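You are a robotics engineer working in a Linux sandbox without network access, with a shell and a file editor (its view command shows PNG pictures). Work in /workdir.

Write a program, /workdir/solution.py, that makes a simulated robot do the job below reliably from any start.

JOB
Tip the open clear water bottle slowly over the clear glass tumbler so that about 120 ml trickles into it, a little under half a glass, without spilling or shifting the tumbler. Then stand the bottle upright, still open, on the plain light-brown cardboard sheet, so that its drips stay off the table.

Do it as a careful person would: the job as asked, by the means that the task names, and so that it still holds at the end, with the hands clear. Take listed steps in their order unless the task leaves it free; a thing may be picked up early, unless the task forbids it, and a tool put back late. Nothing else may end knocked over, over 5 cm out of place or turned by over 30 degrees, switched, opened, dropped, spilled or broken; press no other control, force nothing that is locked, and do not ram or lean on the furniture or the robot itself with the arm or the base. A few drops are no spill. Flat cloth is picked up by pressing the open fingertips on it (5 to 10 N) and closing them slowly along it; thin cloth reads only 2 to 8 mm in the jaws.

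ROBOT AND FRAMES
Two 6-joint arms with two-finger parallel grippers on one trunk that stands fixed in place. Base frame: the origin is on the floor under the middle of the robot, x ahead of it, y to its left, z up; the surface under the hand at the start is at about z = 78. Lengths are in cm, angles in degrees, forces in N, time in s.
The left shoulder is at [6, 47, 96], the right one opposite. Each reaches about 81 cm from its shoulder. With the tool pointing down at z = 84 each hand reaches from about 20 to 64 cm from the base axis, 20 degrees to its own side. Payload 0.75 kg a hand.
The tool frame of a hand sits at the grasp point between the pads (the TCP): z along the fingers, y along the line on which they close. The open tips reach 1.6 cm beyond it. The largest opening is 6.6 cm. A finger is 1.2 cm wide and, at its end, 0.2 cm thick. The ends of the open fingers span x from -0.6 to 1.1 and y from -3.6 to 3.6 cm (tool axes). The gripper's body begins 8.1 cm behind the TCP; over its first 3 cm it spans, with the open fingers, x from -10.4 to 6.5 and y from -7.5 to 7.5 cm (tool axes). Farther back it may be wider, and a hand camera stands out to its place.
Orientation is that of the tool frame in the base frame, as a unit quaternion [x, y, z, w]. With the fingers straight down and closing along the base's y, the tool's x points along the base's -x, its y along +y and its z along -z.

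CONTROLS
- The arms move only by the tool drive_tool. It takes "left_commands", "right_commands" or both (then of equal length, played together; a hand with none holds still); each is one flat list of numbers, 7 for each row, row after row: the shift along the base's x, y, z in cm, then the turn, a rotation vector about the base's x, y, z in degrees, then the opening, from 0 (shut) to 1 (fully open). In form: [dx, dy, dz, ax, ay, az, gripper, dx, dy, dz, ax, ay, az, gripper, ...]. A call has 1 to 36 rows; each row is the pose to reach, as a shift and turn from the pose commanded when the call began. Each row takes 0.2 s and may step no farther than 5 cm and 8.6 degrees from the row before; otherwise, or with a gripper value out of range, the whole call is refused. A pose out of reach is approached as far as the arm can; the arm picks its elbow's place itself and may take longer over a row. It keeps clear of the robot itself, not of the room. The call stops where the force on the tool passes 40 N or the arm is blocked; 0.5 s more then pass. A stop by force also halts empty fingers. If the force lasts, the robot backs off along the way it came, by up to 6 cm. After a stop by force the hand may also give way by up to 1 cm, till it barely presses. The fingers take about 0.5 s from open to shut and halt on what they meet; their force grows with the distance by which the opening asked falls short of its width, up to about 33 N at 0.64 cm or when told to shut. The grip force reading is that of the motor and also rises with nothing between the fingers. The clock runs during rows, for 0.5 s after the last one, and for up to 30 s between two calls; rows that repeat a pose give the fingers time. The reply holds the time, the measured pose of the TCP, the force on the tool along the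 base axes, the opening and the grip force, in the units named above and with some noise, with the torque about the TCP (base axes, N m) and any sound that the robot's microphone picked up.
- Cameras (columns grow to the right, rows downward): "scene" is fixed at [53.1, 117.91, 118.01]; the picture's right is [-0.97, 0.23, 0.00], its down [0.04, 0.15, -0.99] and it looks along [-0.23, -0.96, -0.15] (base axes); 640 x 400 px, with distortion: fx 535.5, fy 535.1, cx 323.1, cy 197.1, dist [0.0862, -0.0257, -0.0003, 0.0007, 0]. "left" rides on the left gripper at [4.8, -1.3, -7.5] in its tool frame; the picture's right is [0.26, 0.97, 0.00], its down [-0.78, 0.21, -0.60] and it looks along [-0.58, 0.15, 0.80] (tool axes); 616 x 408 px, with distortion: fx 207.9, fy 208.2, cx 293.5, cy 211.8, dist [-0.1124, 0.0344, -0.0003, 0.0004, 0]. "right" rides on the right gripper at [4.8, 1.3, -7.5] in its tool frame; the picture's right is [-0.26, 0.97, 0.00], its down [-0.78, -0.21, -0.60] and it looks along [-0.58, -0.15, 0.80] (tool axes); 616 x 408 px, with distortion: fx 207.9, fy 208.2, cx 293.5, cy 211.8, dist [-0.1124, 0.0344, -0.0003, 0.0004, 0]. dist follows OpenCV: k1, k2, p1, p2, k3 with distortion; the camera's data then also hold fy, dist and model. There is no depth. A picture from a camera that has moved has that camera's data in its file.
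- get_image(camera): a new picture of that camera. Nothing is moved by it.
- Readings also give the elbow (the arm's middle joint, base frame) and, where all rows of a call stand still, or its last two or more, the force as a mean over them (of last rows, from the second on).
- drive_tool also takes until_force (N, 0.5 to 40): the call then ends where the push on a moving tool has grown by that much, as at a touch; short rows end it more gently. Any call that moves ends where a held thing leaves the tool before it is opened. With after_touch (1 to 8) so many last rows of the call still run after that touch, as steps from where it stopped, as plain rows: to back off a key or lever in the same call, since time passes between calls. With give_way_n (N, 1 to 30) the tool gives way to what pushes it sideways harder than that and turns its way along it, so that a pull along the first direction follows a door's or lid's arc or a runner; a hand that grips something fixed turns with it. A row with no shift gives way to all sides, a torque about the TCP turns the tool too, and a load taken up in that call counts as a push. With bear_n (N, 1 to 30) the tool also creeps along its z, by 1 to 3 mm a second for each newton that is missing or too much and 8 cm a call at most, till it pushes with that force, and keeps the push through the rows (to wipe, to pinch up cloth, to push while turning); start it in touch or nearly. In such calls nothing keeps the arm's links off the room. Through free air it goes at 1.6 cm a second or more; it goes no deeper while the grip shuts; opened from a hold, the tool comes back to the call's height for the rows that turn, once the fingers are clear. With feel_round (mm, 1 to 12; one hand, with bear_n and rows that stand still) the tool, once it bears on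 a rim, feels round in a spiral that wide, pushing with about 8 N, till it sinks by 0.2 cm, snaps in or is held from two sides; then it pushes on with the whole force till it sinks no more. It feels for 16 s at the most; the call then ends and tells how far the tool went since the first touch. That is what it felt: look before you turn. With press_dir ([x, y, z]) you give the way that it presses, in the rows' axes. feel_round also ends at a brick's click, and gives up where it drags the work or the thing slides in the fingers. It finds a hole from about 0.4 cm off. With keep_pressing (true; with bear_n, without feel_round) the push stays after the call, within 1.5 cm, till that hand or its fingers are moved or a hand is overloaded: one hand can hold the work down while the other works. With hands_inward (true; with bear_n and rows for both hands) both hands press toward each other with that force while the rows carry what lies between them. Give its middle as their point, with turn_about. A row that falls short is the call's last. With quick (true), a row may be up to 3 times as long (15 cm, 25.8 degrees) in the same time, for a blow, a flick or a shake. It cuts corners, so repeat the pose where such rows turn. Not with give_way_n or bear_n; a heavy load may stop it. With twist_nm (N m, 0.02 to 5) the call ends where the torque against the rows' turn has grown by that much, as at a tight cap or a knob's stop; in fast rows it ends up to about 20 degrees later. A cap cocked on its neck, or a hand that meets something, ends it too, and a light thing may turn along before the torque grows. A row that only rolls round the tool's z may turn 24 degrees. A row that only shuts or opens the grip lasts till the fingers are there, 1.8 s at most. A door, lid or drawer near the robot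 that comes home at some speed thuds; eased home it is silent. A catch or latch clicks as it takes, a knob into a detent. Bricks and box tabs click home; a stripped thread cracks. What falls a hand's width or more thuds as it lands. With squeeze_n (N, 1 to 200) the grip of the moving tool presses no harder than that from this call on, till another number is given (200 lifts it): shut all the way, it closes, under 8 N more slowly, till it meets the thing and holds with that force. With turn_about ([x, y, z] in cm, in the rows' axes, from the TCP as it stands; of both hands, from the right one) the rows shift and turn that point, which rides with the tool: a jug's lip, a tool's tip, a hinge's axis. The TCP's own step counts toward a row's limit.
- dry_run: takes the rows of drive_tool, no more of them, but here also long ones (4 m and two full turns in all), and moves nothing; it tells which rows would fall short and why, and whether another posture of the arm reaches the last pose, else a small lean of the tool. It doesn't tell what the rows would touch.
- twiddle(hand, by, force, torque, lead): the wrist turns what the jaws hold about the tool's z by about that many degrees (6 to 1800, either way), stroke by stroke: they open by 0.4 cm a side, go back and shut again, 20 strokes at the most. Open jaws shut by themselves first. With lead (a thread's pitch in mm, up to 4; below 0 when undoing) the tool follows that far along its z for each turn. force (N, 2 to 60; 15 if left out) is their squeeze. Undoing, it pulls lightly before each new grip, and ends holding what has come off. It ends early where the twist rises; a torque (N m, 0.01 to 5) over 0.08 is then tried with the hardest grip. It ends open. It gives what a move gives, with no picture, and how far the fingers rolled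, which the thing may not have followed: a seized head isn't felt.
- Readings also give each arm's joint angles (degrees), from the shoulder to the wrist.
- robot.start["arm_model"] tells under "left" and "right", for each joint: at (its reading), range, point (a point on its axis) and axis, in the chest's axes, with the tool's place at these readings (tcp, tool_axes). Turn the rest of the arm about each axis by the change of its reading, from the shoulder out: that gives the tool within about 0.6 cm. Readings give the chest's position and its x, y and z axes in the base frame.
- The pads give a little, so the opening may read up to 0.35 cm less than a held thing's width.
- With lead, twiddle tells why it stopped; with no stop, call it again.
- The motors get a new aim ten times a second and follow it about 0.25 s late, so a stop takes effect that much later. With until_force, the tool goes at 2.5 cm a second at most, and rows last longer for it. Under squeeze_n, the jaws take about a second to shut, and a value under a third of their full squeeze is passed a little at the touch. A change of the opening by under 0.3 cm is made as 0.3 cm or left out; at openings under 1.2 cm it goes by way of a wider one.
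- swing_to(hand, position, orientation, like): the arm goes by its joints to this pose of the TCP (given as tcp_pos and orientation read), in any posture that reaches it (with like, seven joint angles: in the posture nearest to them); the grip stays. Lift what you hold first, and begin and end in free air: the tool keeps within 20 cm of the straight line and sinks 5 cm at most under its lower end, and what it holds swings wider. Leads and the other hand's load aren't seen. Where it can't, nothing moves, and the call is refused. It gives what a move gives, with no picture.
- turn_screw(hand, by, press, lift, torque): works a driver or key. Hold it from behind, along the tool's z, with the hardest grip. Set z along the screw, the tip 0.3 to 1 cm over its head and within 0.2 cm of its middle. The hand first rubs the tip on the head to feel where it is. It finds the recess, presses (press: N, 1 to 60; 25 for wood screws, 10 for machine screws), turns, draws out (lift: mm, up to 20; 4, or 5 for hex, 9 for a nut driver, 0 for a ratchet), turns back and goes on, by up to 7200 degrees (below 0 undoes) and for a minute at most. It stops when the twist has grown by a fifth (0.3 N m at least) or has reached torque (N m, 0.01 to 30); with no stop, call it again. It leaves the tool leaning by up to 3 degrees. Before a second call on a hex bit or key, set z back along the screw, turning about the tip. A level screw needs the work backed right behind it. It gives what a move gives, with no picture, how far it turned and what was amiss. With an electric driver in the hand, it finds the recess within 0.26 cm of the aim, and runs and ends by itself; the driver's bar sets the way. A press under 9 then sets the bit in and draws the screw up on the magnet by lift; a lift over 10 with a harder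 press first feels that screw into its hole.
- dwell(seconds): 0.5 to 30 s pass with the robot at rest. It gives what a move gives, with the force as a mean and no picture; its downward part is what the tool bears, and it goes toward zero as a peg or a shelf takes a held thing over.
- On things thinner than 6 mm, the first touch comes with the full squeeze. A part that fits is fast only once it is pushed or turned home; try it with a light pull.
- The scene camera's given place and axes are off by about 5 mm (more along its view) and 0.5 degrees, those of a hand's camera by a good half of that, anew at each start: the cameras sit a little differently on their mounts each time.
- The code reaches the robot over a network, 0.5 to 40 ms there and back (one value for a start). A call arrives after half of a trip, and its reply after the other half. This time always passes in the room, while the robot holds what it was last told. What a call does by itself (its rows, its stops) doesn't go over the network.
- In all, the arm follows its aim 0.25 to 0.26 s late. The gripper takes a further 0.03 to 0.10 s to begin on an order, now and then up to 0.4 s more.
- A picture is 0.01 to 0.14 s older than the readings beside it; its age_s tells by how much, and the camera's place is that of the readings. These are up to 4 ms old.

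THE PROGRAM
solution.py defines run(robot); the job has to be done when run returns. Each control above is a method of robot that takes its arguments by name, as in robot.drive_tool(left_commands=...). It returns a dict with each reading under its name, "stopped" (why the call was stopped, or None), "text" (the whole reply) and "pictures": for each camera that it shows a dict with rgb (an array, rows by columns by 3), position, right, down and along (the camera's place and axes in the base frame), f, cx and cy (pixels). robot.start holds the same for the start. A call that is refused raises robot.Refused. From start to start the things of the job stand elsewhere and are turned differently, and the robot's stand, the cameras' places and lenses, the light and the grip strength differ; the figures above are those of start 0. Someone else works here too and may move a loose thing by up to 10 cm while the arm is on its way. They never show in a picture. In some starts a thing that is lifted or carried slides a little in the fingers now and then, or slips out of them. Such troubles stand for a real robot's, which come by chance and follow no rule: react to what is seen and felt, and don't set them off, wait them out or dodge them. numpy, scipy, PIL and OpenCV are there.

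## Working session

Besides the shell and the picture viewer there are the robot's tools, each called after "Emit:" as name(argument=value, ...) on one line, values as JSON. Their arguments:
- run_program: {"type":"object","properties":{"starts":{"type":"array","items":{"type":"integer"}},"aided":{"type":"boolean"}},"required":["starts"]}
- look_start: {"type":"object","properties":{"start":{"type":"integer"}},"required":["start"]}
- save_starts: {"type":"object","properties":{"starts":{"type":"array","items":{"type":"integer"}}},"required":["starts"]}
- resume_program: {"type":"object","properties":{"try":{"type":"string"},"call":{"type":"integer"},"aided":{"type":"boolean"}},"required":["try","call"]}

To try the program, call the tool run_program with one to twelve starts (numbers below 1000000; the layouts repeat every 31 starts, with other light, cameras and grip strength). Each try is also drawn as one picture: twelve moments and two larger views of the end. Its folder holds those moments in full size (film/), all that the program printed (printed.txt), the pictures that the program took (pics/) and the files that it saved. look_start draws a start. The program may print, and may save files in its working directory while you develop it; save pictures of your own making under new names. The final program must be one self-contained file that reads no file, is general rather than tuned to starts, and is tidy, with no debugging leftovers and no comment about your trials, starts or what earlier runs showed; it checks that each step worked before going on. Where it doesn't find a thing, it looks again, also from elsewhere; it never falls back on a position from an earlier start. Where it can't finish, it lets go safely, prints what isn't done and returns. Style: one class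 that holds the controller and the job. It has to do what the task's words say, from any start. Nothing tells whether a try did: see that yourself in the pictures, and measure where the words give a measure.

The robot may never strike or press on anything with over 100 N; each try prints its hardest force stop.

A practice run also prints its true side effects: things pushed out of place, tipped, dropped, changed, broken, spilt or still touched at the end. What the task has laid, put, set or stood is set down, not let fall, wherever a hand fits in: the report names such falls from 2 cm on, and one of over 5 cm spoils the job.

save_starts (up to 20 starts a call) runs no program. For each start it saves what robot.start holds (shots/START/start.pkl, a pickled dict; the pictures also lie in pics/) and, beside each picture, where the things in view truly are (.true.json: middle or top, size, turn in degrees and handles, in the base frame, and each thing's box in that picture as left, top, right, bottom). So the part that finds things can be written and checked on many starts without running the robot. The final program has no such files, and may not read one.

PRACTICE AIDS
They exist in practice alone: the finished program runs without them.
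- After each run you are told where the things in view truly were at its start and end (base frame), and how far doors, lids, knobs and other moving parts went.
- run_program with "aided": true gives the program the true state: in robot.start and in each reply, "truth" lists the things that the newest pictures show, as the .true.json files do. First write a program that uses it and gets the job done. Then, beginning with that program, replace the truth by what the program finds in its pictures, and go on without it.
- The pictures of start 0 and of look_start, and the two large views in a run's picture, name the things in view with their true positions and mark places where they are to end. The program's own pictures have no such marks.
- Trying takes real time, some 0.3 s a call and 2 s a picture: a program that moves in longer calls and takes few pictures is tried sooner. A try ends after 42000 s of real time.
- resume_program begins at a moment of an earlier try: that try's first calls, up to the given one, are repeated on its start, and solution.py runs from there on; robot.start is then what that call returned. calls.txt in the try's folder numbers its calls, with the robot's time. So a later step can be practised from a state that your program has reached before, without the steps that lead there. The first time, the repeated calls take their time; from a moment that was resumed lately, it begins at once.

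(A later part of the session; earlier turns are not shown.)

```bash
cd /workdir && cat build.sh && wc -l src/*.py dev1.py && cat src/a_head.py && cat src/b_vision.py
```

```text
#!/bin/bash
# build.sh [dev file]
cd /workdir
if [ -z "$1" ]; then cat src/[a-z]_*.py > solution.py; else cat src/[a-z]_*.py devlib.py "$@" > solution.py; fi
python3 -c "import ast;ast.parse(open('solution.py').read())" && wc -l solution.py
  127 src/a_head.py
  216 src/b_vision.py
  278 src/c_find.py
  199 src/d_plan.py
  606 src/e_job.py
   46 dev1.py
 1472 total
"""Pour about 120 ml from the water bottle into the tumbler, then stand the bottle on the cardboard.

One hand takes the bottle from the side and tips it by rolling its wrist. The other hand's camera
watches the bottle's mouth and the water level. Lengths are in cm, angles in degrees, volumes in ml.
"""
from types import SimpleNamespace

import cv2
import numpy as np
from scipy import ndimage
from scipy.spatial.transform import Rotation

UP = np.array([0.0, 0.0, 1.0])
CIRCLE = np.array([[np.cos(a), np.sin(a), 0.0] for a in np.radians(np.arange(0, 360, 45))])
TABLE = 78.0
SIDES = {"left": 1, "right": -1}

# The bottle, from its foot up.
BOTTLE_RADIUS, BOTTLE_HEIGHT = 3.2, 21.3
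LABEL_LOW, LABEL_HIGH = 6.25, 11.3
RING_RADIUS, RING_HEIGHT = 1.5, 19.95
MOUTH_RADIUS = 1.2

# The tumbler; its inside is a cone.
RIM_RADIUS, RIM_HEIGHT = 3.85, 9.2
FLOOR_RADIUS, FLOOR_HEIGHT = 3.34, 1.2
BASE_RADIUS = 3.37
INNER_RIM_RADIUS = 3.7

# The sheet. Tints are the logarithms of green and of blue over red; the sheet's is given over the wood's.
SHEET_HALF, SHEET_THICKNESS = np.array([11.5, 7.9]), 0.2
WOOD_TINT, SHEET_TINT = np.array([-0.31, -0.68]), np.array([0.14, 0.21])

TOPS = {"bottle": BOTTLE_HEIGHT, "tumbler": RIM_HEIGHT, "sheet": SHEET_THICKNESS}

# The arms.
UPPER_ARM, FOREARM, WRIST_TO_TCP, ELBOW_OFFSET = 30.6, 30.0, 20.0, 11.3
# Outline of a finger as its camera sees it: tool x, distance out from the pad, tool z.
FINGER = np.array([[-0.77, 0.0, -2.0], [-0.06, 0.0, 1.6], [0.91, 0.0, 1.6], [1.35, 1.37, -1.0]])
# The hand as balls: tool x, y, z and radius.
HAND = np.array([[0, 3.6, 0, 1], [0, -3.6, 0, 1], [0, 5, -5, 2], [0, -5, -5, 2], [0, 6, -9.5, 2],
                 [0, -6, -9.5, 2], [4.5, 0, -8.5, 2], [-8, 0, -9.5, 3], [0, 0, -14, 4], [0, 0, -20, 4.5]])
BEAM_FRONT, BEAM_TOP = 18.0, 83.0  # the beam that carries the arms

# The way of doing the job.
AMOUNT, LEEWAY = 120.0, 10.0
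GRIP_HEIGHT, GRIP_DEPTH, GRIP_PITCH, SQUEEZE = 9.5, 0.7, 12.0, 20.0
LOST_GAP = 4.3  # the fingers come closer than this only without the bottle's body between them
STAND_OFF = 14.0  # from here the hand goes straight in to the bottle
LIFTING_SPAN = 49.0  # with the wrist farther out than this, the shoulder may not lift the full bottle
CARRY_HEIGHT, CLEAR_HEIGHT = 5.0, 12.5  # of the bottle's foot: as a rule, and while the tumbler is out of sight
HIGH = 113.0  # the hand clears everything on the table at this height
READY_TILT, POUR_TILT, MAX_TILT = 60.0, 82.0, 92.0
LIP_BEFORE_MIDDLE, LIP_OVER_RIM = 1.0, 3.5  # at POUR_TILT
TRICKLE, STOPPING_TIME = 6.0, 1.0  # ml a second; how long the stream runs on when it is to stop

# Where to search, and the poses to search from: x, y to the hand's own side, z, yaw, pitch.
AREA = np.array([16.0, -48.0]), np.array([70.0, 40.0])
SURVEYS = [[(26, 17, 113, 0, 88), (29, 17, 117, -14, 62)],
           [(24, 28, 113, -35, 92), (38, 12, 116, 0, 80), (36, 24, 115, -40, 60)],
           [(22, 12, 115, 20, 85), (30, 12, 116, 15, 55), (44, 20, 113, -20, 75)]]
LOOKOUTS = [(0, 20), (40, 14), (-40, 14), (0, 30), (0, 10)]  # for one thing: swerve and distance
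PARKED = (27, 34, 115, -25, 70)

# The estimate: each arm's joint offsets, then x and y of each thing.
SLOTS = {"left": slice(0, 7), "right": slice(7, 14),
         "bottle": slice(14, 16), "tumbler": slice(16, 18), "sheet": slice(18, 20)}
JOINT_ERRORS = np.array([0.9, 1.0, 0.0, 1.2, 2.8, 2.0, 2.4])


class Failure(Exception):
    """A step of the job cannot be finished."""


class Setback(Exception):
    """The bottle has to be put down and taken anew."""


# ---------------------------------------------------------------- geometry

def unit(v):
    return v / np.linalg.norm(v, axis=-1, keepdims=True)


def heading(angle):
    """The level unit vector with this azimuth."""
    return np.array([np.cos(np.radians(angle)), np.sin(np.radians(angle)), 0.0])


def azimuth(v):
    return np.degrees(np.arctan2(v[1], v[0]))


def at_height(point, z):
    return np.array([point[0], point[1], z])


def apart(a, b):
    """Distance of two points as seen from above."""
    return np.hypot(a[0] - b[0], a[1] - b[1])


def turn(vector):
    return Rotation.from_rotvec(vector, degrees=True).as_matrix()


def turn_between(start, end):
    return Rotation.from_matrix(end @ start.T).as_rotvec(degrees=True)


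def tilt(axis):
    return np.degrees(np.arccos(np.clip(axis[2], -1, 1)))


def tool_frame(yaw, pitch):
    """Tool axes for fingers that point along yaw and dip by pitch, with the camera below them."""
    along = heading(yaw) * np.cos(np.radians(pitch)) - UP * np.sin(np.radians(pitch))
    across = heading(yaw + 90)
    return np.stack([np.cross(across, along), across, along], axis=1)


def spokes(axis, toward, angles):
    """Unit vectors square to the axis, at these angles from the side that faces `toward`."""
    front = unit(toward - axis * (toward @ axis))
    angles = np.radians(angles)[:, None]
    return np.cos(angles) * front + np.sin(angles) * np.cross(axis, front)


# ---------------------------------------------------------------- pictures

def project(shot, points):
    """Pixels of points in the base frame; those behind the camera land outside the picture."""
    local = (points - shot.position) @ shot.axes.T
    xy = np.clip(local[..., :2] / np.maximum(local[..., 2:], 1e-3), -5, 5)
    r2 = (xy ** 2).sum(-1, keepdims=True)
    return xy * (1 + r2 * (shot.dist[0] + r2 * shot.dist[1])) * shot.focal + shot.centre


def sample(image, pixels):
    pixels = np.asarray(pixels, np.float32)
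    grid = pixels.reshape(len(pixels), -1, 2)
    values = cv2.remap(image, grid, None, cv2.INTER_LINEAR, borderMode=cv2.BORDER_REPLICATE)
    return values.reshape(pixels.shape[:-1] + image.shape[2:])


def finger_outline(side, gap):
    return np.stack([FINGER[:, 0], side * (gap / 2 + FINGER[:, 1]), FINGER[:, 2]], axis=1)


def make_shot(picture, mount, tcp, tool, gap=None):
    """A hand camera's picture as log colours, with its pose and the part that is clear of fingers."""
    shot = SimpleNamespace(
        tcp=tcp, tool=tool, position=tcp + tool @ mount.position, axes=mount.axes @ tool.T,
        focal=np.array([picture["f"], picture.get("fy", picture["f"])]),
        centre=np.array([picture["cx"], picture["cy"]]), dist=picture.get("dist", (0, 0)),
        colour=np.log(np.asarray(picture["rgb"], np.float32) + 12))
    free = np.zeros(shot.colour.shape[:2], np.uint8)
    free[2:-2, 2:-2] = 1
    for side in (-1, 1) if gap is not None else ():
        corners = project(shot, tcp + finger_outline(side, gap) @ tool.T)
        corners[[0, 3]] = corners[[1, 2]] + 900 * unit(corners[[0, 3]] - corners[[1, 2]])
        cv2.fillPoly(free, [np.int32(corners)], 0)
        cv2.polylines(free, [np.int32(corners)], True, 0, 7)
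    shot.free = free.astype(np.float32)
    return shot


def camera_axes(picture):
    return np.array([picture["right"], picture["down"], picture["along"]], float)


def find_mount(picture, tcp, tool, gap):
    """Where a camera sits on its hand, set right by the fingers that it sees."""
    mount = SimpleNamespace(axes=camera_axes(picture) @ tool, given=(picture["position"] - tcp) @ tool)
    mount.position = mount.given
    mount.position = mount.given - fit_fingers(make_shot(picture, mount, tcp, tool), gap)
    mount.view = make_shot(picture, mount, np.zeros(3), np.eye(3), gap)
    mount.margins = cv2.distanceTransform(np.uint8(mount.view.free), cv2.DIST_L2, 3)
    return mount


def darkness(colour):
    return -colour.mean(-1)


def greenness(colour):
    return colour[..., 1] - np.maximum(colour[..., 0], colour[..., 2])


def yellowness(colour):
    return np.maximum(colour[..., 1] - colour[..., 2] - np.abs(colour[..., 0] - colour[..., 1]), 0)


def whiteness(colour):
    return saturate(0.3 - np.ptp(colour, axis=-1), 0.1) * saturate(colour.mean(-1) - 4.3, 0.3)


def greyness(colour):
    """Rises from wood to water, glass and paper."""
    return colour[..., 2] - colour[..., 0]


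CONTRASTS = np.array([[1, 1, 1], [-3, 0, 3], [-2, 4, -2]]).T / 3  # brightness and two tints
STEP = 0.5  # pixels between the samples across an outline


def rise(values, blur):
    """Height of a step up along the second axis."""
    return ndimage.gaussian_filter1d(values, blur / STEP, 1, order=1, mode="nearest") * 2.5 * blur / STEP


def ridge(values, half_width):
    """How far a value stands out over both its neighbours along the second axis."""
    smooth = ndimage.gaussian_filter1d(values, max(0.5, half_width / 4) / STEP, 1, mode="nearest")
    k = int(round(half_width / STEP))
    padded = np.pad(smooth, ((0, 0), (k, k)), mode="edge")
    return smooth - np.maximum(padded[:, :-2 * k], padded[:, 2 * k:])


def saturate(values, half):
    values = np.maximum(values, 0)
    return values / (values + half)


def curve(points, inward, cue, weight=1.0):
    """A piece of outline; `cue` rates colour profiles that run across it toward `inward`."""
    return SimpleNamespace(points=points, inward=inward, cue=cue, weight=weight)


def across(shot, piece):
    pixels = project(shot, piece.points)
    normals = unit(np.gradient(pixels, axis=0)[:, ::-1] * [1, -1] + 1e-9)
    inward = project(shot, piece.points + 0.05 * piece.inward) - pixels
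    return pixels, normals * np.where((normals * inward).sum(1) < 0, -1, 1)[:, None]


def responses(shot, piece, reach):
    """Cue values across a piece of outline, and where they can be seen."""
    pixels, normals = across(shot, piece)
    offsets = np.arange(-reach, reach + STEP / 2, STEP)
    spots = pixels[:, None] + offsets[:, None] * normals[:, None]
    return piece.cue(sample(shot.colour, spots)), sample(shot.free, spots) > 0.99


def align(shot, outline, spread, prior=0.02):
    """Find the parameters at which outline(parameters) lies best on the picture.

    A cross-entropy search, from blurred cues to sharp ones, around zero and within about
    `spread`. Gives the parameters and, for each piece, its mean cue and the share of it in view.
    """
    rng = np.random.default_rng(0)
    spread = np.asarray(spread, float)
    best = np.zeros(len(spread))
    for scope in (1.0, 0.35, 0.12):
        pieces = outline(best * spread)
        pixels, normals = (np.vstack(part) for part in zip(*(across(shot, p) for p in pieces)))
        moved = [np.vstack([p.points for p in outline((best + 0.01 * e) * spread)])
                 for e in np.eye(len(best))]
        slopes = np.stack([((project(shot, m) - pixels) * normals).sum(1) / 0.01 for m in moved])
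        sway = np.linalg.norm(slopes, axis=0)
        reach = int(np.clip(2.5 * scope * np.median(sway), 4, 70)) + 8
        table = []
        for piece in pieces:
            values, seen = responses(shot, piece, reach)
            table.append(np.where(seen, values, 0.15) * piece.weight / len(values))
        table = np.vstack(table) / sum(p.weight for p in pieces)
        mean, cover = np.zeros(len(best)), np.eye(len(best)) * scope ** 2
        for blur in np.geomspace(max(0.35 * scope * np.median(sway), 0.5), 0.4, 10):
            soft = ndimage.gaussian_filter1d(table, blur / STEP, 1, mode="nearest")
            tries = rng.multivariate_normal(mean, cover, 900)
            index = np.clip((tries @ slopes + reach) / STEP + 0.5, 0, table.shape[1] - 1).astype(int)
            score = soft[np.arange(len(soft)), index].sum(1)
            score -= prior / (1 + blur) * ((best + tries) ** 2).sum(1) / 2
            elite = tries[np.argsort(score)[-60:]]
            mean, cover = elite.mean(0), 1.5 * np.cov(elite.T).reshape(cover.shape) + 0.1 * cover
        best = best + mean
    match, in_view = [], []
    for piece in outline(best * spread):
        values, seen = responses(shot, piece, 12)
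        middle = values.shape[1] // 2
        seen = seen[:, middle]
        match.append(values[seen, middle - 1:middle + 2].max(1).mean() if seen.any() else 0.0)
        in_view.append(seen.mean())
    return best * spread, np.array(match), np.array(in_view)


def lean(axis, angles):
    """The axis turned by two small angles about directions square to it."""
    return turn(angles @ spokes(axis, np.array([0.3, 0.2, -0.1]) + np.cross(axis, UP), [0, 90])) @ axis


def fit_fingers(shot, gap):
    """How far the fingers appear from where they should, in the tool's axes."""
    def cue(profiles):
        return saturate(rise(darkness(profiles), 1.2), 0.4)

    def outline(shift):
        pieces = []
        for side in (-1, 1):
            corners = shot.tcp + (finger_outline(side, gap) + shift) @ shot.tool.T
            for start, end in zip(corners[:-1], corners[1:]):
                points = start + np.linspace(0.1, 0.9, 12)[:, None] * (end - start)
                pieces.append(curve(points, unit(corners.mean(0) - points), cue))
        return pieces

    return align(shot, outline, [0.35] * 3)[0]


def ring_outline(shot, centre, axis, span):
    """The yellow ring at the bottle's neck, to `span` degrees either side of its near point.

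    From below it is dark amber, and the bottle's shoulder hides its far half.
    """
    view = shot.position - centre
    from_below = unit(view) @ axis < -0.4
    half_width = np.clip(0.35 * shot.focal[0] / np.linalg.norm(view), 2.5, 6)

    def cue(profiles):
        return saturate(ridge(-greyness(profiles) / 2 if from_below else yellowness(profiles), half_width), 0.12)

    circle = spokes(axis, view, np.linspace(-1, 1, 36) * (min(span, 85) if from_below else span))
    return curve(centre + RING_RADIUS * circle, -circle, cue)


def bottle_outline(shot, foot, axis, waist=BOTTLE_RADIUS):
    """The label's two green borders and two sides, and the ring."""
    view = shot.position - foot
    distance = np.linalg.norm(view - axis * (view @ axis))
    flank = np.degrees(np.arccos(min(BOTTLE_RADIUS / distance, 0.9)))
    arc = BOTTLE_RADIUS * spokes(axis, view, np.linspace(-0.9, 0.9, 30) * flank)

    def border(profiles):
        return saturate(rise(greenness(profiles), 1.2), 0.1)

    def side(profiles):
        return saturate(np.linalg.norm(rise(profiles, 1.0), axis=-1), 0.25)

    pieces = [curve(foot + LABEL_LOW * axis + arc, axis, border),
              curve(foot + LABEL_HIGH * axis + arc, -axis, border)]
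    heights = np.linspace(LABEL_LOW + 0.1, LABEL_HIGH - 0.1, 24)[:, None]
    for spoke in spokes(axis, view, [-flank, flank]):
        pieces.append(curve(foot + heights * axis + waist * spoke, -spoke, side, 0.8))
    return pieces + [ring_outline(shot, foot + RING_HEIGHT * axis, axis, 130)]
```

```bash
cd /workdir && cat src/c_find.py
```

```text
def tumbler_outline(shot, foot, axis):
    """The dark rim, the greyish floor and the near edge of the base."""
    view = shot.position - foot
    zoom = shot.focal[0] / np.linalg.norm(view - RIM_HEIGHT * axis)

    def rim(profiles):
        return saturate(ridge(darkness(profiles), np.clip(0.3 * zoom, 2.0, 4)), 0.15)

    def floor(profiles):
        return saturate(rise(greyness(profiles), 1.5), 0.08)

    circle = spokes(axis, view, np.linspace(-175, 175, 60))
    return [curve(foot + RIM_HEIGHT * axis + RIM_RADIUS * circle, -circle, rim, 1.5),
            curve(foot + FLOOR_HEIGHT * axis + FLOOR_RADIUS * circle, -circle, floor),
            curve(foot + BASE_RADIUS * circle[20:40], -circle[20:40], floor, 0.4)]


def fit_standing(shot, outline, foot, axis, pivot, shift, angle):
    """A round thing near a guessed pose, which may be off by `shift` and by `angle` about `pivot`."""
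    def pose(x):
        leaning = lean(axis, x[3:])
        return foot + x[:3] + pivot * (axis - leaning), leaning

    x, match, in_view = align(shot, lambda x: outline(shot, *pose(x)), [shift] * 3 + [angle] * 2)
    found_foot, found_axis = pose(x)
    return SimpleNamespace(foot=found_foot, axis=found_axis, match=match, in_view=in_view)


def table_grid(low, high, pitch):
    x, y = np.meshgrid(np.arange(low[0], high[0], pitch), np.arange(low[1], high[1], pitch), indexing="ij")
    return np.stack([x, y, np.full_like(x, TABLE)], axis=-1)


def peaks(score, spacing, count):
    """Indices of the highest local maxima of a map."""
    tops = np.argwhere((score == ndimage.maximum_filter(score, spacing)) & (score > 0))
    return [tuple(top) for top in tops[np.argsort(-score[tuple(tops.T)])[:count]]]


def rim_candidates(shot, low, high, count=4):
    """Spots over which a dark circle of about the rim's size shows at the rim's height."""
    pitch, margin = 0.2, 5.5
    spots = table_grid(low - margin, high + margin, pitch)
    pixels = project(shot, spots + RIM_HEIGHT * UP)
    plan = cv2.GaussianBlur(sample(darkness(shot.colour), pixels), (0, 0), 0.7)
    free = sample(shot.free, pixels)

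    def shifted(image, offset):
        matrix = np.float32([[1, 0, -offset[1] / pitch], [0, 1, -offset[0] / pitch]])
        return cv2.warpAffine(image, matrix, image.shape[::-1], borderMode=cv2.BORDER_REPLICATE)

    radii = RIM_RADIUS * np.array([0.86, 0.93, 1.0, 1.07, 1.15])
    score = np.zeros((len(radii),) + plan.shape, np.float32)
    for angle in range(0, 180, 10):
        way = heading(angle)
        line = plan - np.maximum(shifted(plan, 0.6 * way), shifted(plan, -0.6 * way))
        line = cv2.dilate(saturate(line, 0.12) * free, np.ones((2, 2)))
        for total, radius in zip(score, radii):
            total += shifted(line, radius * way) + shifted(line, -radius * way)
    return [spots[top] for top in peaks(score.max(0), 15, count)]


def bottle_candidates(shot, low, high, count=5):
    """Spots over which a yellow ring shows at the neck's height and green at the label's."""
    def stripes(image, half):
        thin = cv2.morphologyEx(cv2.GaussianBlur(image, (0, 0), 0.7), cv2.MORPH_TOPHAT, np.ones((13, 13)))
        return saturate(thin, half) * shot.free

    def along(image, blur, height, points):
        soft = cv2.GaussianBlur(cv2.dilate(image, np.ones((blur, blur))), (0, 0), blur / 3)
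        return sample(soft, project(shot, spots[:, :, None] + height * UP + points)).mean(-1)

    spots = table_grid(low, high, 0.5)
    front = unit((shot.position - spots) * [1, 1, 0])[:, :, None]
    angles = np.radians(np.linspace(-60, 60, 7))[:, None]
    arc = BOTTLE_RADIUS * (np.cos(angles) * front + np.sin(angles) * np.cross(UP, front))
    colour = cv2.GaussianBlur(shot.colour, (0, 0), 0.7)
    green = saturate(greenness(colour), 0.08) * shot.free
    white = whiteness(colour) * shot.free
    ring = along(stripes(yellowness(shot.colour), 0.25), 5, RING_HEIGHT,
                 RING_RADIUS * spokes(UP, heading(0), np.arange(0, 360, 30)))
    label = (along(green, 7, LABEL_LOW, arc) + along(green, 7, LABEL_HIGH, arc)
             + along(white, 5, LABEL_HIGH - 1.5, arc))
    return [spots[top] for top in peaks(label * ring ** 2, 9, count)]


def sighting(fit, height, depth_noise, quality):
    """Add to a fit its best-known point, which lies at `height` on its axis, and how good it is."""
    fit.height, fit.point = height, fit.foot + height * fit.axis
    fit.depth_noise, fit.quality = depth_noise, quality * (tilt(fit.axis) < 14)
    return fit


def best_fit(fits, least):
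    best = max(fits, key=lambda fit: fit.quality, default=None)
    return best if best is not None and best.quality >= least else None


def fit_bottle(shot, foot, axis, shift, angle):
    fit = fit_standing(shot, bottle_outline, foot, axis, (LABEL_LOW + LABEL_HIGH) / 2, shift, angle)
    lower, upper, *sides, ring = fit.match * fit.in_view
    fit.label = np.cbrt(lower * upper * np.mean(sides))
    band = BOTTLE_RADIUS * spokes(fit.axis, shot.position - fit.foot, np.linspace(-60, 60, 25))
    white = whiteness(sample(shot.colour, project(shot, fit.foot + 9.5 * fit.axis + band))).mean()
    return sighting(fit, 12.0, 6e-4, np.cbrt(lower * np.mean(sides) * ring) * min(white / 0.4, 1.0))


def fit_grip(shot, grip, gap):
    """The held bottle's foot and axis in the tool's frame; it may have slid and swung on the pads."""
    pad = grip.foot - grip.axis * (grip.foot @ grip.axis)

    def pose(x, slide):
        swing = turn([0, x[3], x[4]])
        return pad + x[:3] + swing @ (grip.foot - pad + slide * grip.axis), swing @ grip.axis

    def outline(foot, axis):
        return bottle_outline(shot, shot.tcp + shot.tool @ foot, shot.tool @ axis, (gap / 2 + BOTTLE_RADIUS) / 2)

    fits = []
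    narrow, wide = [0.25, 0.1, 0.15, 1.5, 0.7], [0.8, 0.2, 0.4, 5, 1.2]
    for slide, spread in ((0.0, narrow), (0.0, wide), (-1.5, wide)):
        x, match, in_view = align(shot, lambda x: outline(*pose(x, slide)), spread)
        lower, upper, _, _, ring = np.maximum(match * in_view, 0.05)
        foot, axis = pose(x, slide)
        fits.append(SimpleNamespace(foot=foot, axis=axis, quality=np.cbrt(lower * upper * ring)))
    return best_fit(fits, 0.2)


def fit_tumbler(shot, foot, shift):
    fit = fit_standing(shot, tumbler_outline, foot, UP, RIM_HEIGHT, shift, 4.0)
    rim, floor, _ = fit.match * fit.in_view
    return sighting(fit, RIM_HEIGHT, 2.5e-4, rim ** 0.75 * min(floor, 0.5) ** 0.25)


def confirm_tumbler(shot, foot):
    """The tumbler, if it is where it is expected; there a fainter rim will do."""
    fit = fit_tumbler(shot, foot, 1.5)
    rim, floor, base = fit.match * fit.in_view
    clear = fit.quality > 0.34 or (fit.quality > 0.2 and min(floor, base) > 0.35)
    return fit if clear and apart(fit.foot, foot) < 2.5 else None


def find_tumbler(shot, low, high):
    return best_fit([fit_tumbler(shot, spot, 1.5) for spot in rim_candidates(shot, low, high)], 0.36)


def find_bottle(shot, low, high):
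    return best_fit([fit_bottle(shot, spot, UP, 1.5, 4.0) for spot in bottle_candidates(shot, low, high)], 0.42)


def sheet_outline(centre, axes):
    def edge(profiles):
        return np.sqrt(saturate(rise(profiles[..., 1], 1.2), 0.15)
                       * saturate(rise(profiles[..., 1] - profiles[..., 0], 1.8), 0.06))

    corners = centre + np.array([[1, 1], [1, -1], [-1, -1], [-1, 1]]) * SHEET_HALF @ axes[:, :2].T
    return [curve(np.linspace(start, end, 32)[1:-1], unit(2 * centre - start - end), edge)
            for start, end in zip(corners, np.roll(corners, 1, axis=0))]


def find_sheet(shot, low, high):
    """The rectangle that is a little paler and less red than the wood round it."""
    pitch, margin = 0.5, 16
    spots = table_grid(low - margin, high + margin, pitch)
    pixels = project(shot, spots)
    colour, free = sample(shot.colour, pixels), sample(shot.free, pixels)
    tint = colour[..., 1:] - colour[..., :1]
    wooden = (free > 0.9) & (np.abs(tint - WOOD_TINT) < [0.15, 0.25]).all(-1)
    if wooden.sum() < 400:
        return None
    off = (tint - np.quantile(tint[wooden], 0.35, axis=0) - SHEET_TINT) / [0.07, 0.13]
    evidence = np.float32((np.exp(-(off ** 2).sum(-1) / 2) - 0.4) * free)
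    window = table_grid([-margin] * 2, [margin + pitch] * 2, pitch)
    options = []
    for yaw in range(0, 180, 6):
        outside = (np.abs(window @ turn(yaw * UP)[:, :2]) - SHEET_HALF).max(-1)
        kernel = np.float32(outside < 0) - np.float32((outside >= 0) & (outside < 2.5))
        score = cv2.filter2D(evidence, -1, kernel / (outside < 0).sum(), borderType=cv2.BORDER_CONSTANT)
        score[((spots[..., :2] < low) | (spots[..., :2] > high)).any(-1)] = 0
        options.append((score.max(), yaw, np.unravel_index(score.argmax(), score.shape)))
    likeness, yaw, top = max(options)
    if likeness < 0.25:
        return None

    def pose(x):
        return spots[top] + x[:3], turn(x[3:]) @ turn(yaw * UP)

    x, match, in_view = align(shot, lambda x: sheet_outline(*pose(x)), [1.5, 1.5, 1.5, 3, 3, 4])
    centre, axes = pose(x)
    edges = np.sort(match * in_view)
    fit = SimpleNamespace(foot=centre - SHEET_THICKNESS * UP, axis=axes[:, 2], yaw=azimuth(axes[:, 0]))
    return best_fit([sighting(fit, SHEET_THICKNESS, 2.5e-4, np.sqrt(edges[1] * edges.mean()))], 0.3)


FINDERS = {"bottle": find_bottle, "tumbler": find_tumbler, "sheet": find_sheet}


def fit_ring(shot, centre, axis):
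    """The middle of the yellow ring at the neck near a guess, and how well it shows."""
    def outline(shift):
        return [ring_outline(shot, centre + shift, axis, 175)]

    shift, match, in_view = align(shot, outline, [1.0] * 3, prior=0.04)
    return centre + shift, match[0] * in_view[0]


def inner_radius(height):
    return np.interp(height, [FLOOR_HEIGHT, RIM_HEIGHT], [FLOOR_RADIUS, INNER_RIM_RADIUS])


def volume_at(level):
    radius = inner_radius(level)
    return np.pi * (level - FLOOR_HEIGHT) * (FLOOR_RADIUS ** 2 + FLOOR_RADIUS * radius + radius ** 2) / 3


def wall_view(shot, tumbler):
    """Colours on a grid over the tumbler's near wall, cleared of drops, with the heights at which
    each line of sight enters the glass and leaves it."""
    heights = np.arange(FLOOR_HEIGHT + 0.15, RIM_HEIGHT - 0.7, 0.05)[:, None, None]
    front = spokes(tumbler.axis, shot.position - tumbler.foot, np.linspace(-50, 50, 41))
    wall = heights * tumbler.axis + inner_radius(heights) * front
    colours = cv2.morphologyEx(sample(shot.colour, project(shot, tumbler.foot + wall)), cv2.MORPH_OPEN, np.ones((7, 3)))
    rays = tumbler.foot + wall - shot.position
    drop, near = rays @ tumbler.axis, wall @ tumbler.axis
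    run = rays - drop[..., None] * tumbler.axis
    far = near - 2 * drop * (wall * run).sum(-1) / (run ** 2).sum(-1)
    return SimpleNamespace(colours=colours.reshape(-1, 3) @ CONTRASTS, near=near.ravel(), far=far.ravel())


def water_level(view, earlier, levels):
    """Which of these levels best explains how the view has changed since an earlier one, at levels[0].

    A level parts the view into the water's side, its top and the empty glass; each part veils the
    earlier colours in its own way. Also gives the share of the change that the level explains.
    """
    def parts(level):
        return (view.near >= level).astype(int) + (view.far >= level)

    def misfit(level):
        labels = np.unique(3 * parts(levels[0]) + parts(level), return_inverse=True)[1]
        members = np.eye(labels.max() + 1)[labels]
        old, new = (c - (members.T @ c / members.sum(0)[:, None])[labels] for c in (earlier.colours, view.colours))
        shine = ((old * new).sum(1) @ members) / ((old ** 2).sum(1) @ members + 1e-6)
        return ((new - shine[labels, None] * old) ** 2).sum()

    misfits = np.array([misfit(level) for level in levels])
    return levels[misfits.argmin()], 1 - misfits.min() / (misfits[0] + 1e-6)


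def trend(history):
    """The volume now and its rise per second, by a line through (time, volume) pairs."""
    times, volumes = np.array(history).T
    times = times - times.mean()
    rate = max(times @ volumes / (times @ times + 0.3), 0.0)
    return volumes.mean() + rate * times[-1], rate


def floor_greyness(shot, tumbler):
    """Rises with the first drops on the tumbler's floor."""
    rings = np.linspace(0.2, 0.9, 8)[:, None, None] * spokes(tumbler.axis, heading(0), np.arange(0, 360, 10))
    floor = tumbler.foot + FLOOR_HEIGHT * tumbler.axis + FLOOR_RADIUS * rings
    return greyness(sample(shot.colour, project(shot, floor))).mean()


def sight_weights(ray, depth_noise):
    """Rows that turn an error of a sighted point into units of its noise, across and along the ray."""
    distance = np.linalg.norm(ray)
    return np.vstack([spokes(unit(ray), UP, [0, 90]) / (0.1 + 0.005 * distance),
                      unit(ray) / (0.1 + depth_noise * distance ** 2)])


def agreeing(sightings):
    """The best group of (shot, fit) pairs that put a thing at the same place, best first."""
    groups = [[s for s in sightings if apart(s[1].point, fit.point) < 8] for _, fit in sightings]
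    group = max(groups, key=lambda group: sum(fit.quality ** 2 for _, fit in group), default=[])
    return sorted(group, key=lambda s: -s[1].quality)
```

```bash
cd /workdir && cat src/d_plan.py
```

```text
# ---------------------------------------------------------------- planning

def arm_joints(shoulder, position, rotation):
    """Waist, shoulder, elbow and the three wrist angles for a pose, and the wrist's distance."""
    wrist = position - WRIST_TO_TCP * rotation[:, 2] - shoulder
    span = np.linalg.norm(wrist)
    rise_angle = np.degrees(np.arcsin(wrist[2] / span))
    half_bend = np.degrees(np.arccos(min(span / (UPPER_ARM + FOREARM), 1.0)))
    dip = half_bend - rise_angle
    upper = 90 - rise_angle - half_bend - ELBOW_OFFSET
    m = tool_frame(azimuth(wrist), dip).T @ rotation
    side = 1.0 if m[0, 2] >= 0 else -1.0
    wrist_angles = np.degrees([np.arctan2(side * m[1, 2], side * m[0, 2]),
                               side * np.arccos(np.clip(m[2, 2], -1, 1)),
                               np.arctan2(side * m[2, 1], -side * m[2, 0])])
    return np.r_[azimuth(wrist), upper, 90 + dip - upper, wrist_angles], span


def strain(shoulder, position, rotation, bend):
    """How awkward a pose is with the wrist bent down (bend 1) or up (-1); over 5 it won't do."""
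    angles, span = arm_joints(shoulder, position, rotation)
    closeness = apart(position - WRIST_TO_TCP * rotation[:, 2], shoulder)
    excesses = [(span - 48) / 4.5, (span - 58) / 0.7, (26 - closeness) / 4.5, (min(angles[1], 75) - 62) / 5,
                (18 - bend * angles[4]) / 7, (abs(angles[4]) - 85) / 8,
                (abs(angles[3]) - 70) / 8, (abs(angles[5]) - 150) / 9]
    return sum(max(0.0, e) ** 2 for e in excesses)


def crowding(position, rotation, tumbler, balls=HAND):
    """How near the hand comes to the tumbler and the robot's beam; over 5 it won't do."""
    centres = position + balls[:, :3] @ rotation.T
    gaps = [np.hypot(np.maximum(np.hypot(*(centres - tumbler).T[:2]) - RIM_RADIUS, 0),
                     np.maximum(centres[:, 2] - TABLE - RIM_HEIGHT, 0)),
            np.hypot(np.maximum(centres[:, 0] - BEAM_FRONT, 0), np.maximum(centres[:, 2] - BEAM_TOP, 0)) + 2]
    return sum(max(0.0, 4.0 - (gap - balls[:, 3]).min()) ** 2 for gap in gaps)


def between(start, end, shares):
    """Poses on the straight way from one pose to another."""
    twist = turn_between(start[1], end[1])
    return [(start[0] + s * (end[0] - start[0]), turn(s * twist) @ start[1]) for s in shares]


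def bottle_balls(grip, heights):
    return np.array([np.r_[grip.foot + height * grip.axis, BOTTLE_RADIUS] for height in heights])


def plan_slide(shoulder, position, rotation, grip, tumbler):
    """The shift along the table that brings a far bottle near enough to be lifted."""
    balls = np.vstack([HAND, bottle_balls(grip, [5])])

    def cost(shift):
        return (max(arm_joints(shoulder, position + shift, rotation)[1] - LIFTING_SPAN, 0) ** 2
                + 2 * max(crowding(position + share * shift, rotation, tumbler, balls) for share in (0.5, 1))
                + np.linalg.norm(shift) / 2)

    inward = azimuth(shoulder - position)
    return min((length * heading(inward + swerve) for length in (0, 2, 4, 6, 8, 10) for swerve in range(-60, 61, 15)),
               key=cost)


def side_approach(shoulder, foot, tumbler, back):
    """The best direction from which to hold a bottle that stands at foot, and its cost."""
    def cost(yaw):
        rotation = tool_frame(yaw, GRIP_PITCH)
        spots = [foot + GRIP_HEIGHT * UP - d * heading(yaw) for d in np.linspace(-GRIP_DEPTH, back, 4)]
        return (max(strain(shoulder, p, rotation, -1) for p in spots)
                + max(crowding(p, rotation, tumbler) for p in spots) + ((yaw - radial) / 70) ** 2)

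    radial = azimuth(foot - shoulder)
    return min((cost(yaw), yaw) for yaw in radial + np.arange(-80, 81, 10))


def usual_grip():
    """The bottle's foot and axis in the tool's frame when it is held as planned."""
    rotation = tool_frame(0, GRIP_PITCH)
    return SimpleNamespace(foot=(-GRIP_HEIGHT * UP - GRIP_DEPTH * heading(0)) @ rotation, axis=UP @ rotation)


def grip_of(shot, fit):
    return SimpleNamespace(foot=(fit.foot - shot.tcp) @ shot.tool, axis=fit.axis @ shot.tool)


def grip_is_good(grip):
    usual = usual_grip()
    slide = grip.foot - usual.foot + GRIP_HEIGHT * (grip.axis - usual.axis)
    return np.linalg.norm(slide) < 3.5 and grip.axis @ usual.axis > np.cos(np.radians(15))


def lip_of(foot, axis):
    """The lowest point of the bottle's mouth."""
    return foot + BOTTLE_HEIGHT * axis - MOUTH_RADIUS * unit(UP - axis * axis[2] + 1e-9)


def rolled(upright, grip, sense, angle):
    """The tool rolled about its fingers till the bottle is tipped by angle, to the left for sense 1."""
    rolls = np.arange(0.0, 125.0, 5.0)
    tilts = [tilt(upright @ turn([0, 0, -sense * roll]) @ grip.axis) for roll in rolls]
    return upright @ turn([0, 0, -sense * np.interp(angle, tilts[3:], rolls[3:])])


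def pour_position(upright, grip, sense, rim):
    """Where the TCP has to stay for the lip to pass over the middle of the rim."""
    rotation = rolled(upright, grip, sense, POUR_TILT)
    axis = rotation @ grip.axis
    goal = rim + LIP_OVER_RIM * UP - LIP_BEFORE_MIDDLE * unit(at_height(axis, 0))
    return goal - lip_of(rotation @ grip.foot, axis)


def plan_pour(shoulder, grip, sense, tumbler):
    """The best direction from which to hold the bottle for pouring, and its cost."""
    def cost(yaw):
        upright = tool_frame(yaw, GRIP_PITCH)
        position = pour_position(upright, grip, sense, at_height(tumbler, TABLE + RIM_HEIGHT))
        poses = [(at_height(position, TABLE + GRIP_HEIGHT + CARRY_HEIGHT), upright),
                 (position, rolled(upright, grip, sense, MAX_TILT))]
        too_far = max(arm_joints(shoulder, position, upright)[1] - LIFTING_SPAN, 0)
        return max(strain(shoulder, *pose, -1) for pose in poses) + (too_far / 2.5) ** 2 + ((yaw - radial) / 70) ** 2

    radial = azimuth(tumbler - shoulder)
    return min((cost(yaw), yaw) for yaw in radial + np.arange(-60, 61, 5))


def plan_place(shoulder, centre, sheet_yaw, tumbler):
    """The best spot on the sheet and direction for standing the bottle there, and their cost."""
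    room = SHEET_HALF - BOTTLE_RADIUS - 1.8
    sides = np.stack([heading(sheet_yaw), heading(sheet_yaw + 90)])
    inward = sides @ unit(at_height(shoulder - centre, 0))
    options = []
    for way in (-5, -2.5, 0, 2, 4, 6, 9, 16):
        spot = centre + np.clip(way * inward, -room, room) @ sides
        cost, yaw = side_approach(shoulder, spot, tumbler, 7.0)
        options.append((cost + (apart(spot, centre) / 4) ** 2, spot, yaw))
    return min(options, key=lambda option: option[0])


def plan_carry(shoulder, start, end, grip, tumbler):
    """Poses by which the upright bottle gets past the tumbler: straight on, or by way of one more."""
    balls = np.vstack([HAND, bottle_balls(grip, (1, 5, 9))])

    def cost(stops):
        poses = [pose for a, b in zip([start] + stops, stops) for pose in between(a, b, np.arange(1, 7) / 7)]
        return (max(crowding(*pose, tumbler, balls) for pose in poses)
                + max(strain(shoulder, *pose, -1) for pose in poses) / 2)

    if cost([end]) < 0.5:
        return [end]
    (middle, rotation), = between(start, end, [0.5])
    detours = [d * heading(a) for d in (6, 12, 18) for a in range(0, 360, 30)] + [12 * UP]
    options = [(cost([end]), [end])]
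    for detour in detours:
        stops = [(middle + detour, rotation), end]
        options.append((cost(stops) + np.linalg.norm(detour) / 25 + detour[2] / 6, stops))
    return min(options, key=lambda option: option[0])[1]


def hidden_share(camera, points, balls):
    """The share of the points that these balls hide from the camera."""
    rays, centres = points - camera, balls[:, :3] - camera
    along = np.clip(centres @ rays.T / (rays ** 2).sum(1), 0, 1)
    misses = np.linalg.norm(centres[:, None] - along[..., None] * rays, axis=-1) - balls[:, 3:]
    return (misses.min(0) < 0).mean()


def plan_look(shoulder, mount, other_arm, points, target, distance, elevation, toward, lowest):
    """A tool pose that has the points in clear view, from about this far off the target, this steeply
    and in the direction `toward`. The TCP stays above `lowest`, and the hand off the other arm."""
    options = []
    for bearing in azimuth(target - shoulder) + np.arange(-40, 41, 20):
        for extra in (0, 2, 4, 7, 10, 14, 19, 25):
            camera = target + (distance + extra) * (np.tan(np.radians(elevation)) * UP - heading(bearing))
            camera[2] = max(camera[2], lowest + 4)
            room = np.linalg.norm(other_arm[:, :3] - camera - 5 * heading(bearing), axis=1) - other_arm[:, 3]
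            wish = ((extra / 4) ** 2 + ((bearing - toward) / 30) ** 2 + (max(12 - room.min(), 0) / 1.5) ** 2
                    + 8 * hidden_share(camera, points, other_arm))
            for swerve in (-8, 0, 8):
                for pitch in range(30, 100, 6):
                    rotation = tool_frame(bearing + swerve, pitch)
                    position = camera - rotation @ mount.position
                    margin = sample(mount.margins, project(mount.view, (points - position) @ rotation)[None]).min()
                    if margin > 0:
                        cost = wish + (max(24 - margin, 0) / 8) ** 2 + strain(shoulder, position, rotation, 1)
                        options.append((cost, position, rotation))
    if not options:
        raise Failure("no place to watch from")
    return min(options, key=lambda option: option[0])[1:]


def joint_lines(model, angles):
    """Direction and a point of each joint's axis at these readings, in the chest's axes."""
    rotation, origin = np.eye(3), np.zeros(3)
    axes, points = [], []
    for at, angle, axis, point in zip(model["at"], angles, model["axis"], model["point"]):
        axes.append(rotation @ axis)
        points.append(rotation @ point + origin)
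        step = turn((angle - at) * axes[-1])
        rotation, origin = step @ rotation, step @ (origin - points[-1]) + points[-1]
    return np.array(axes), np.array(points)
```

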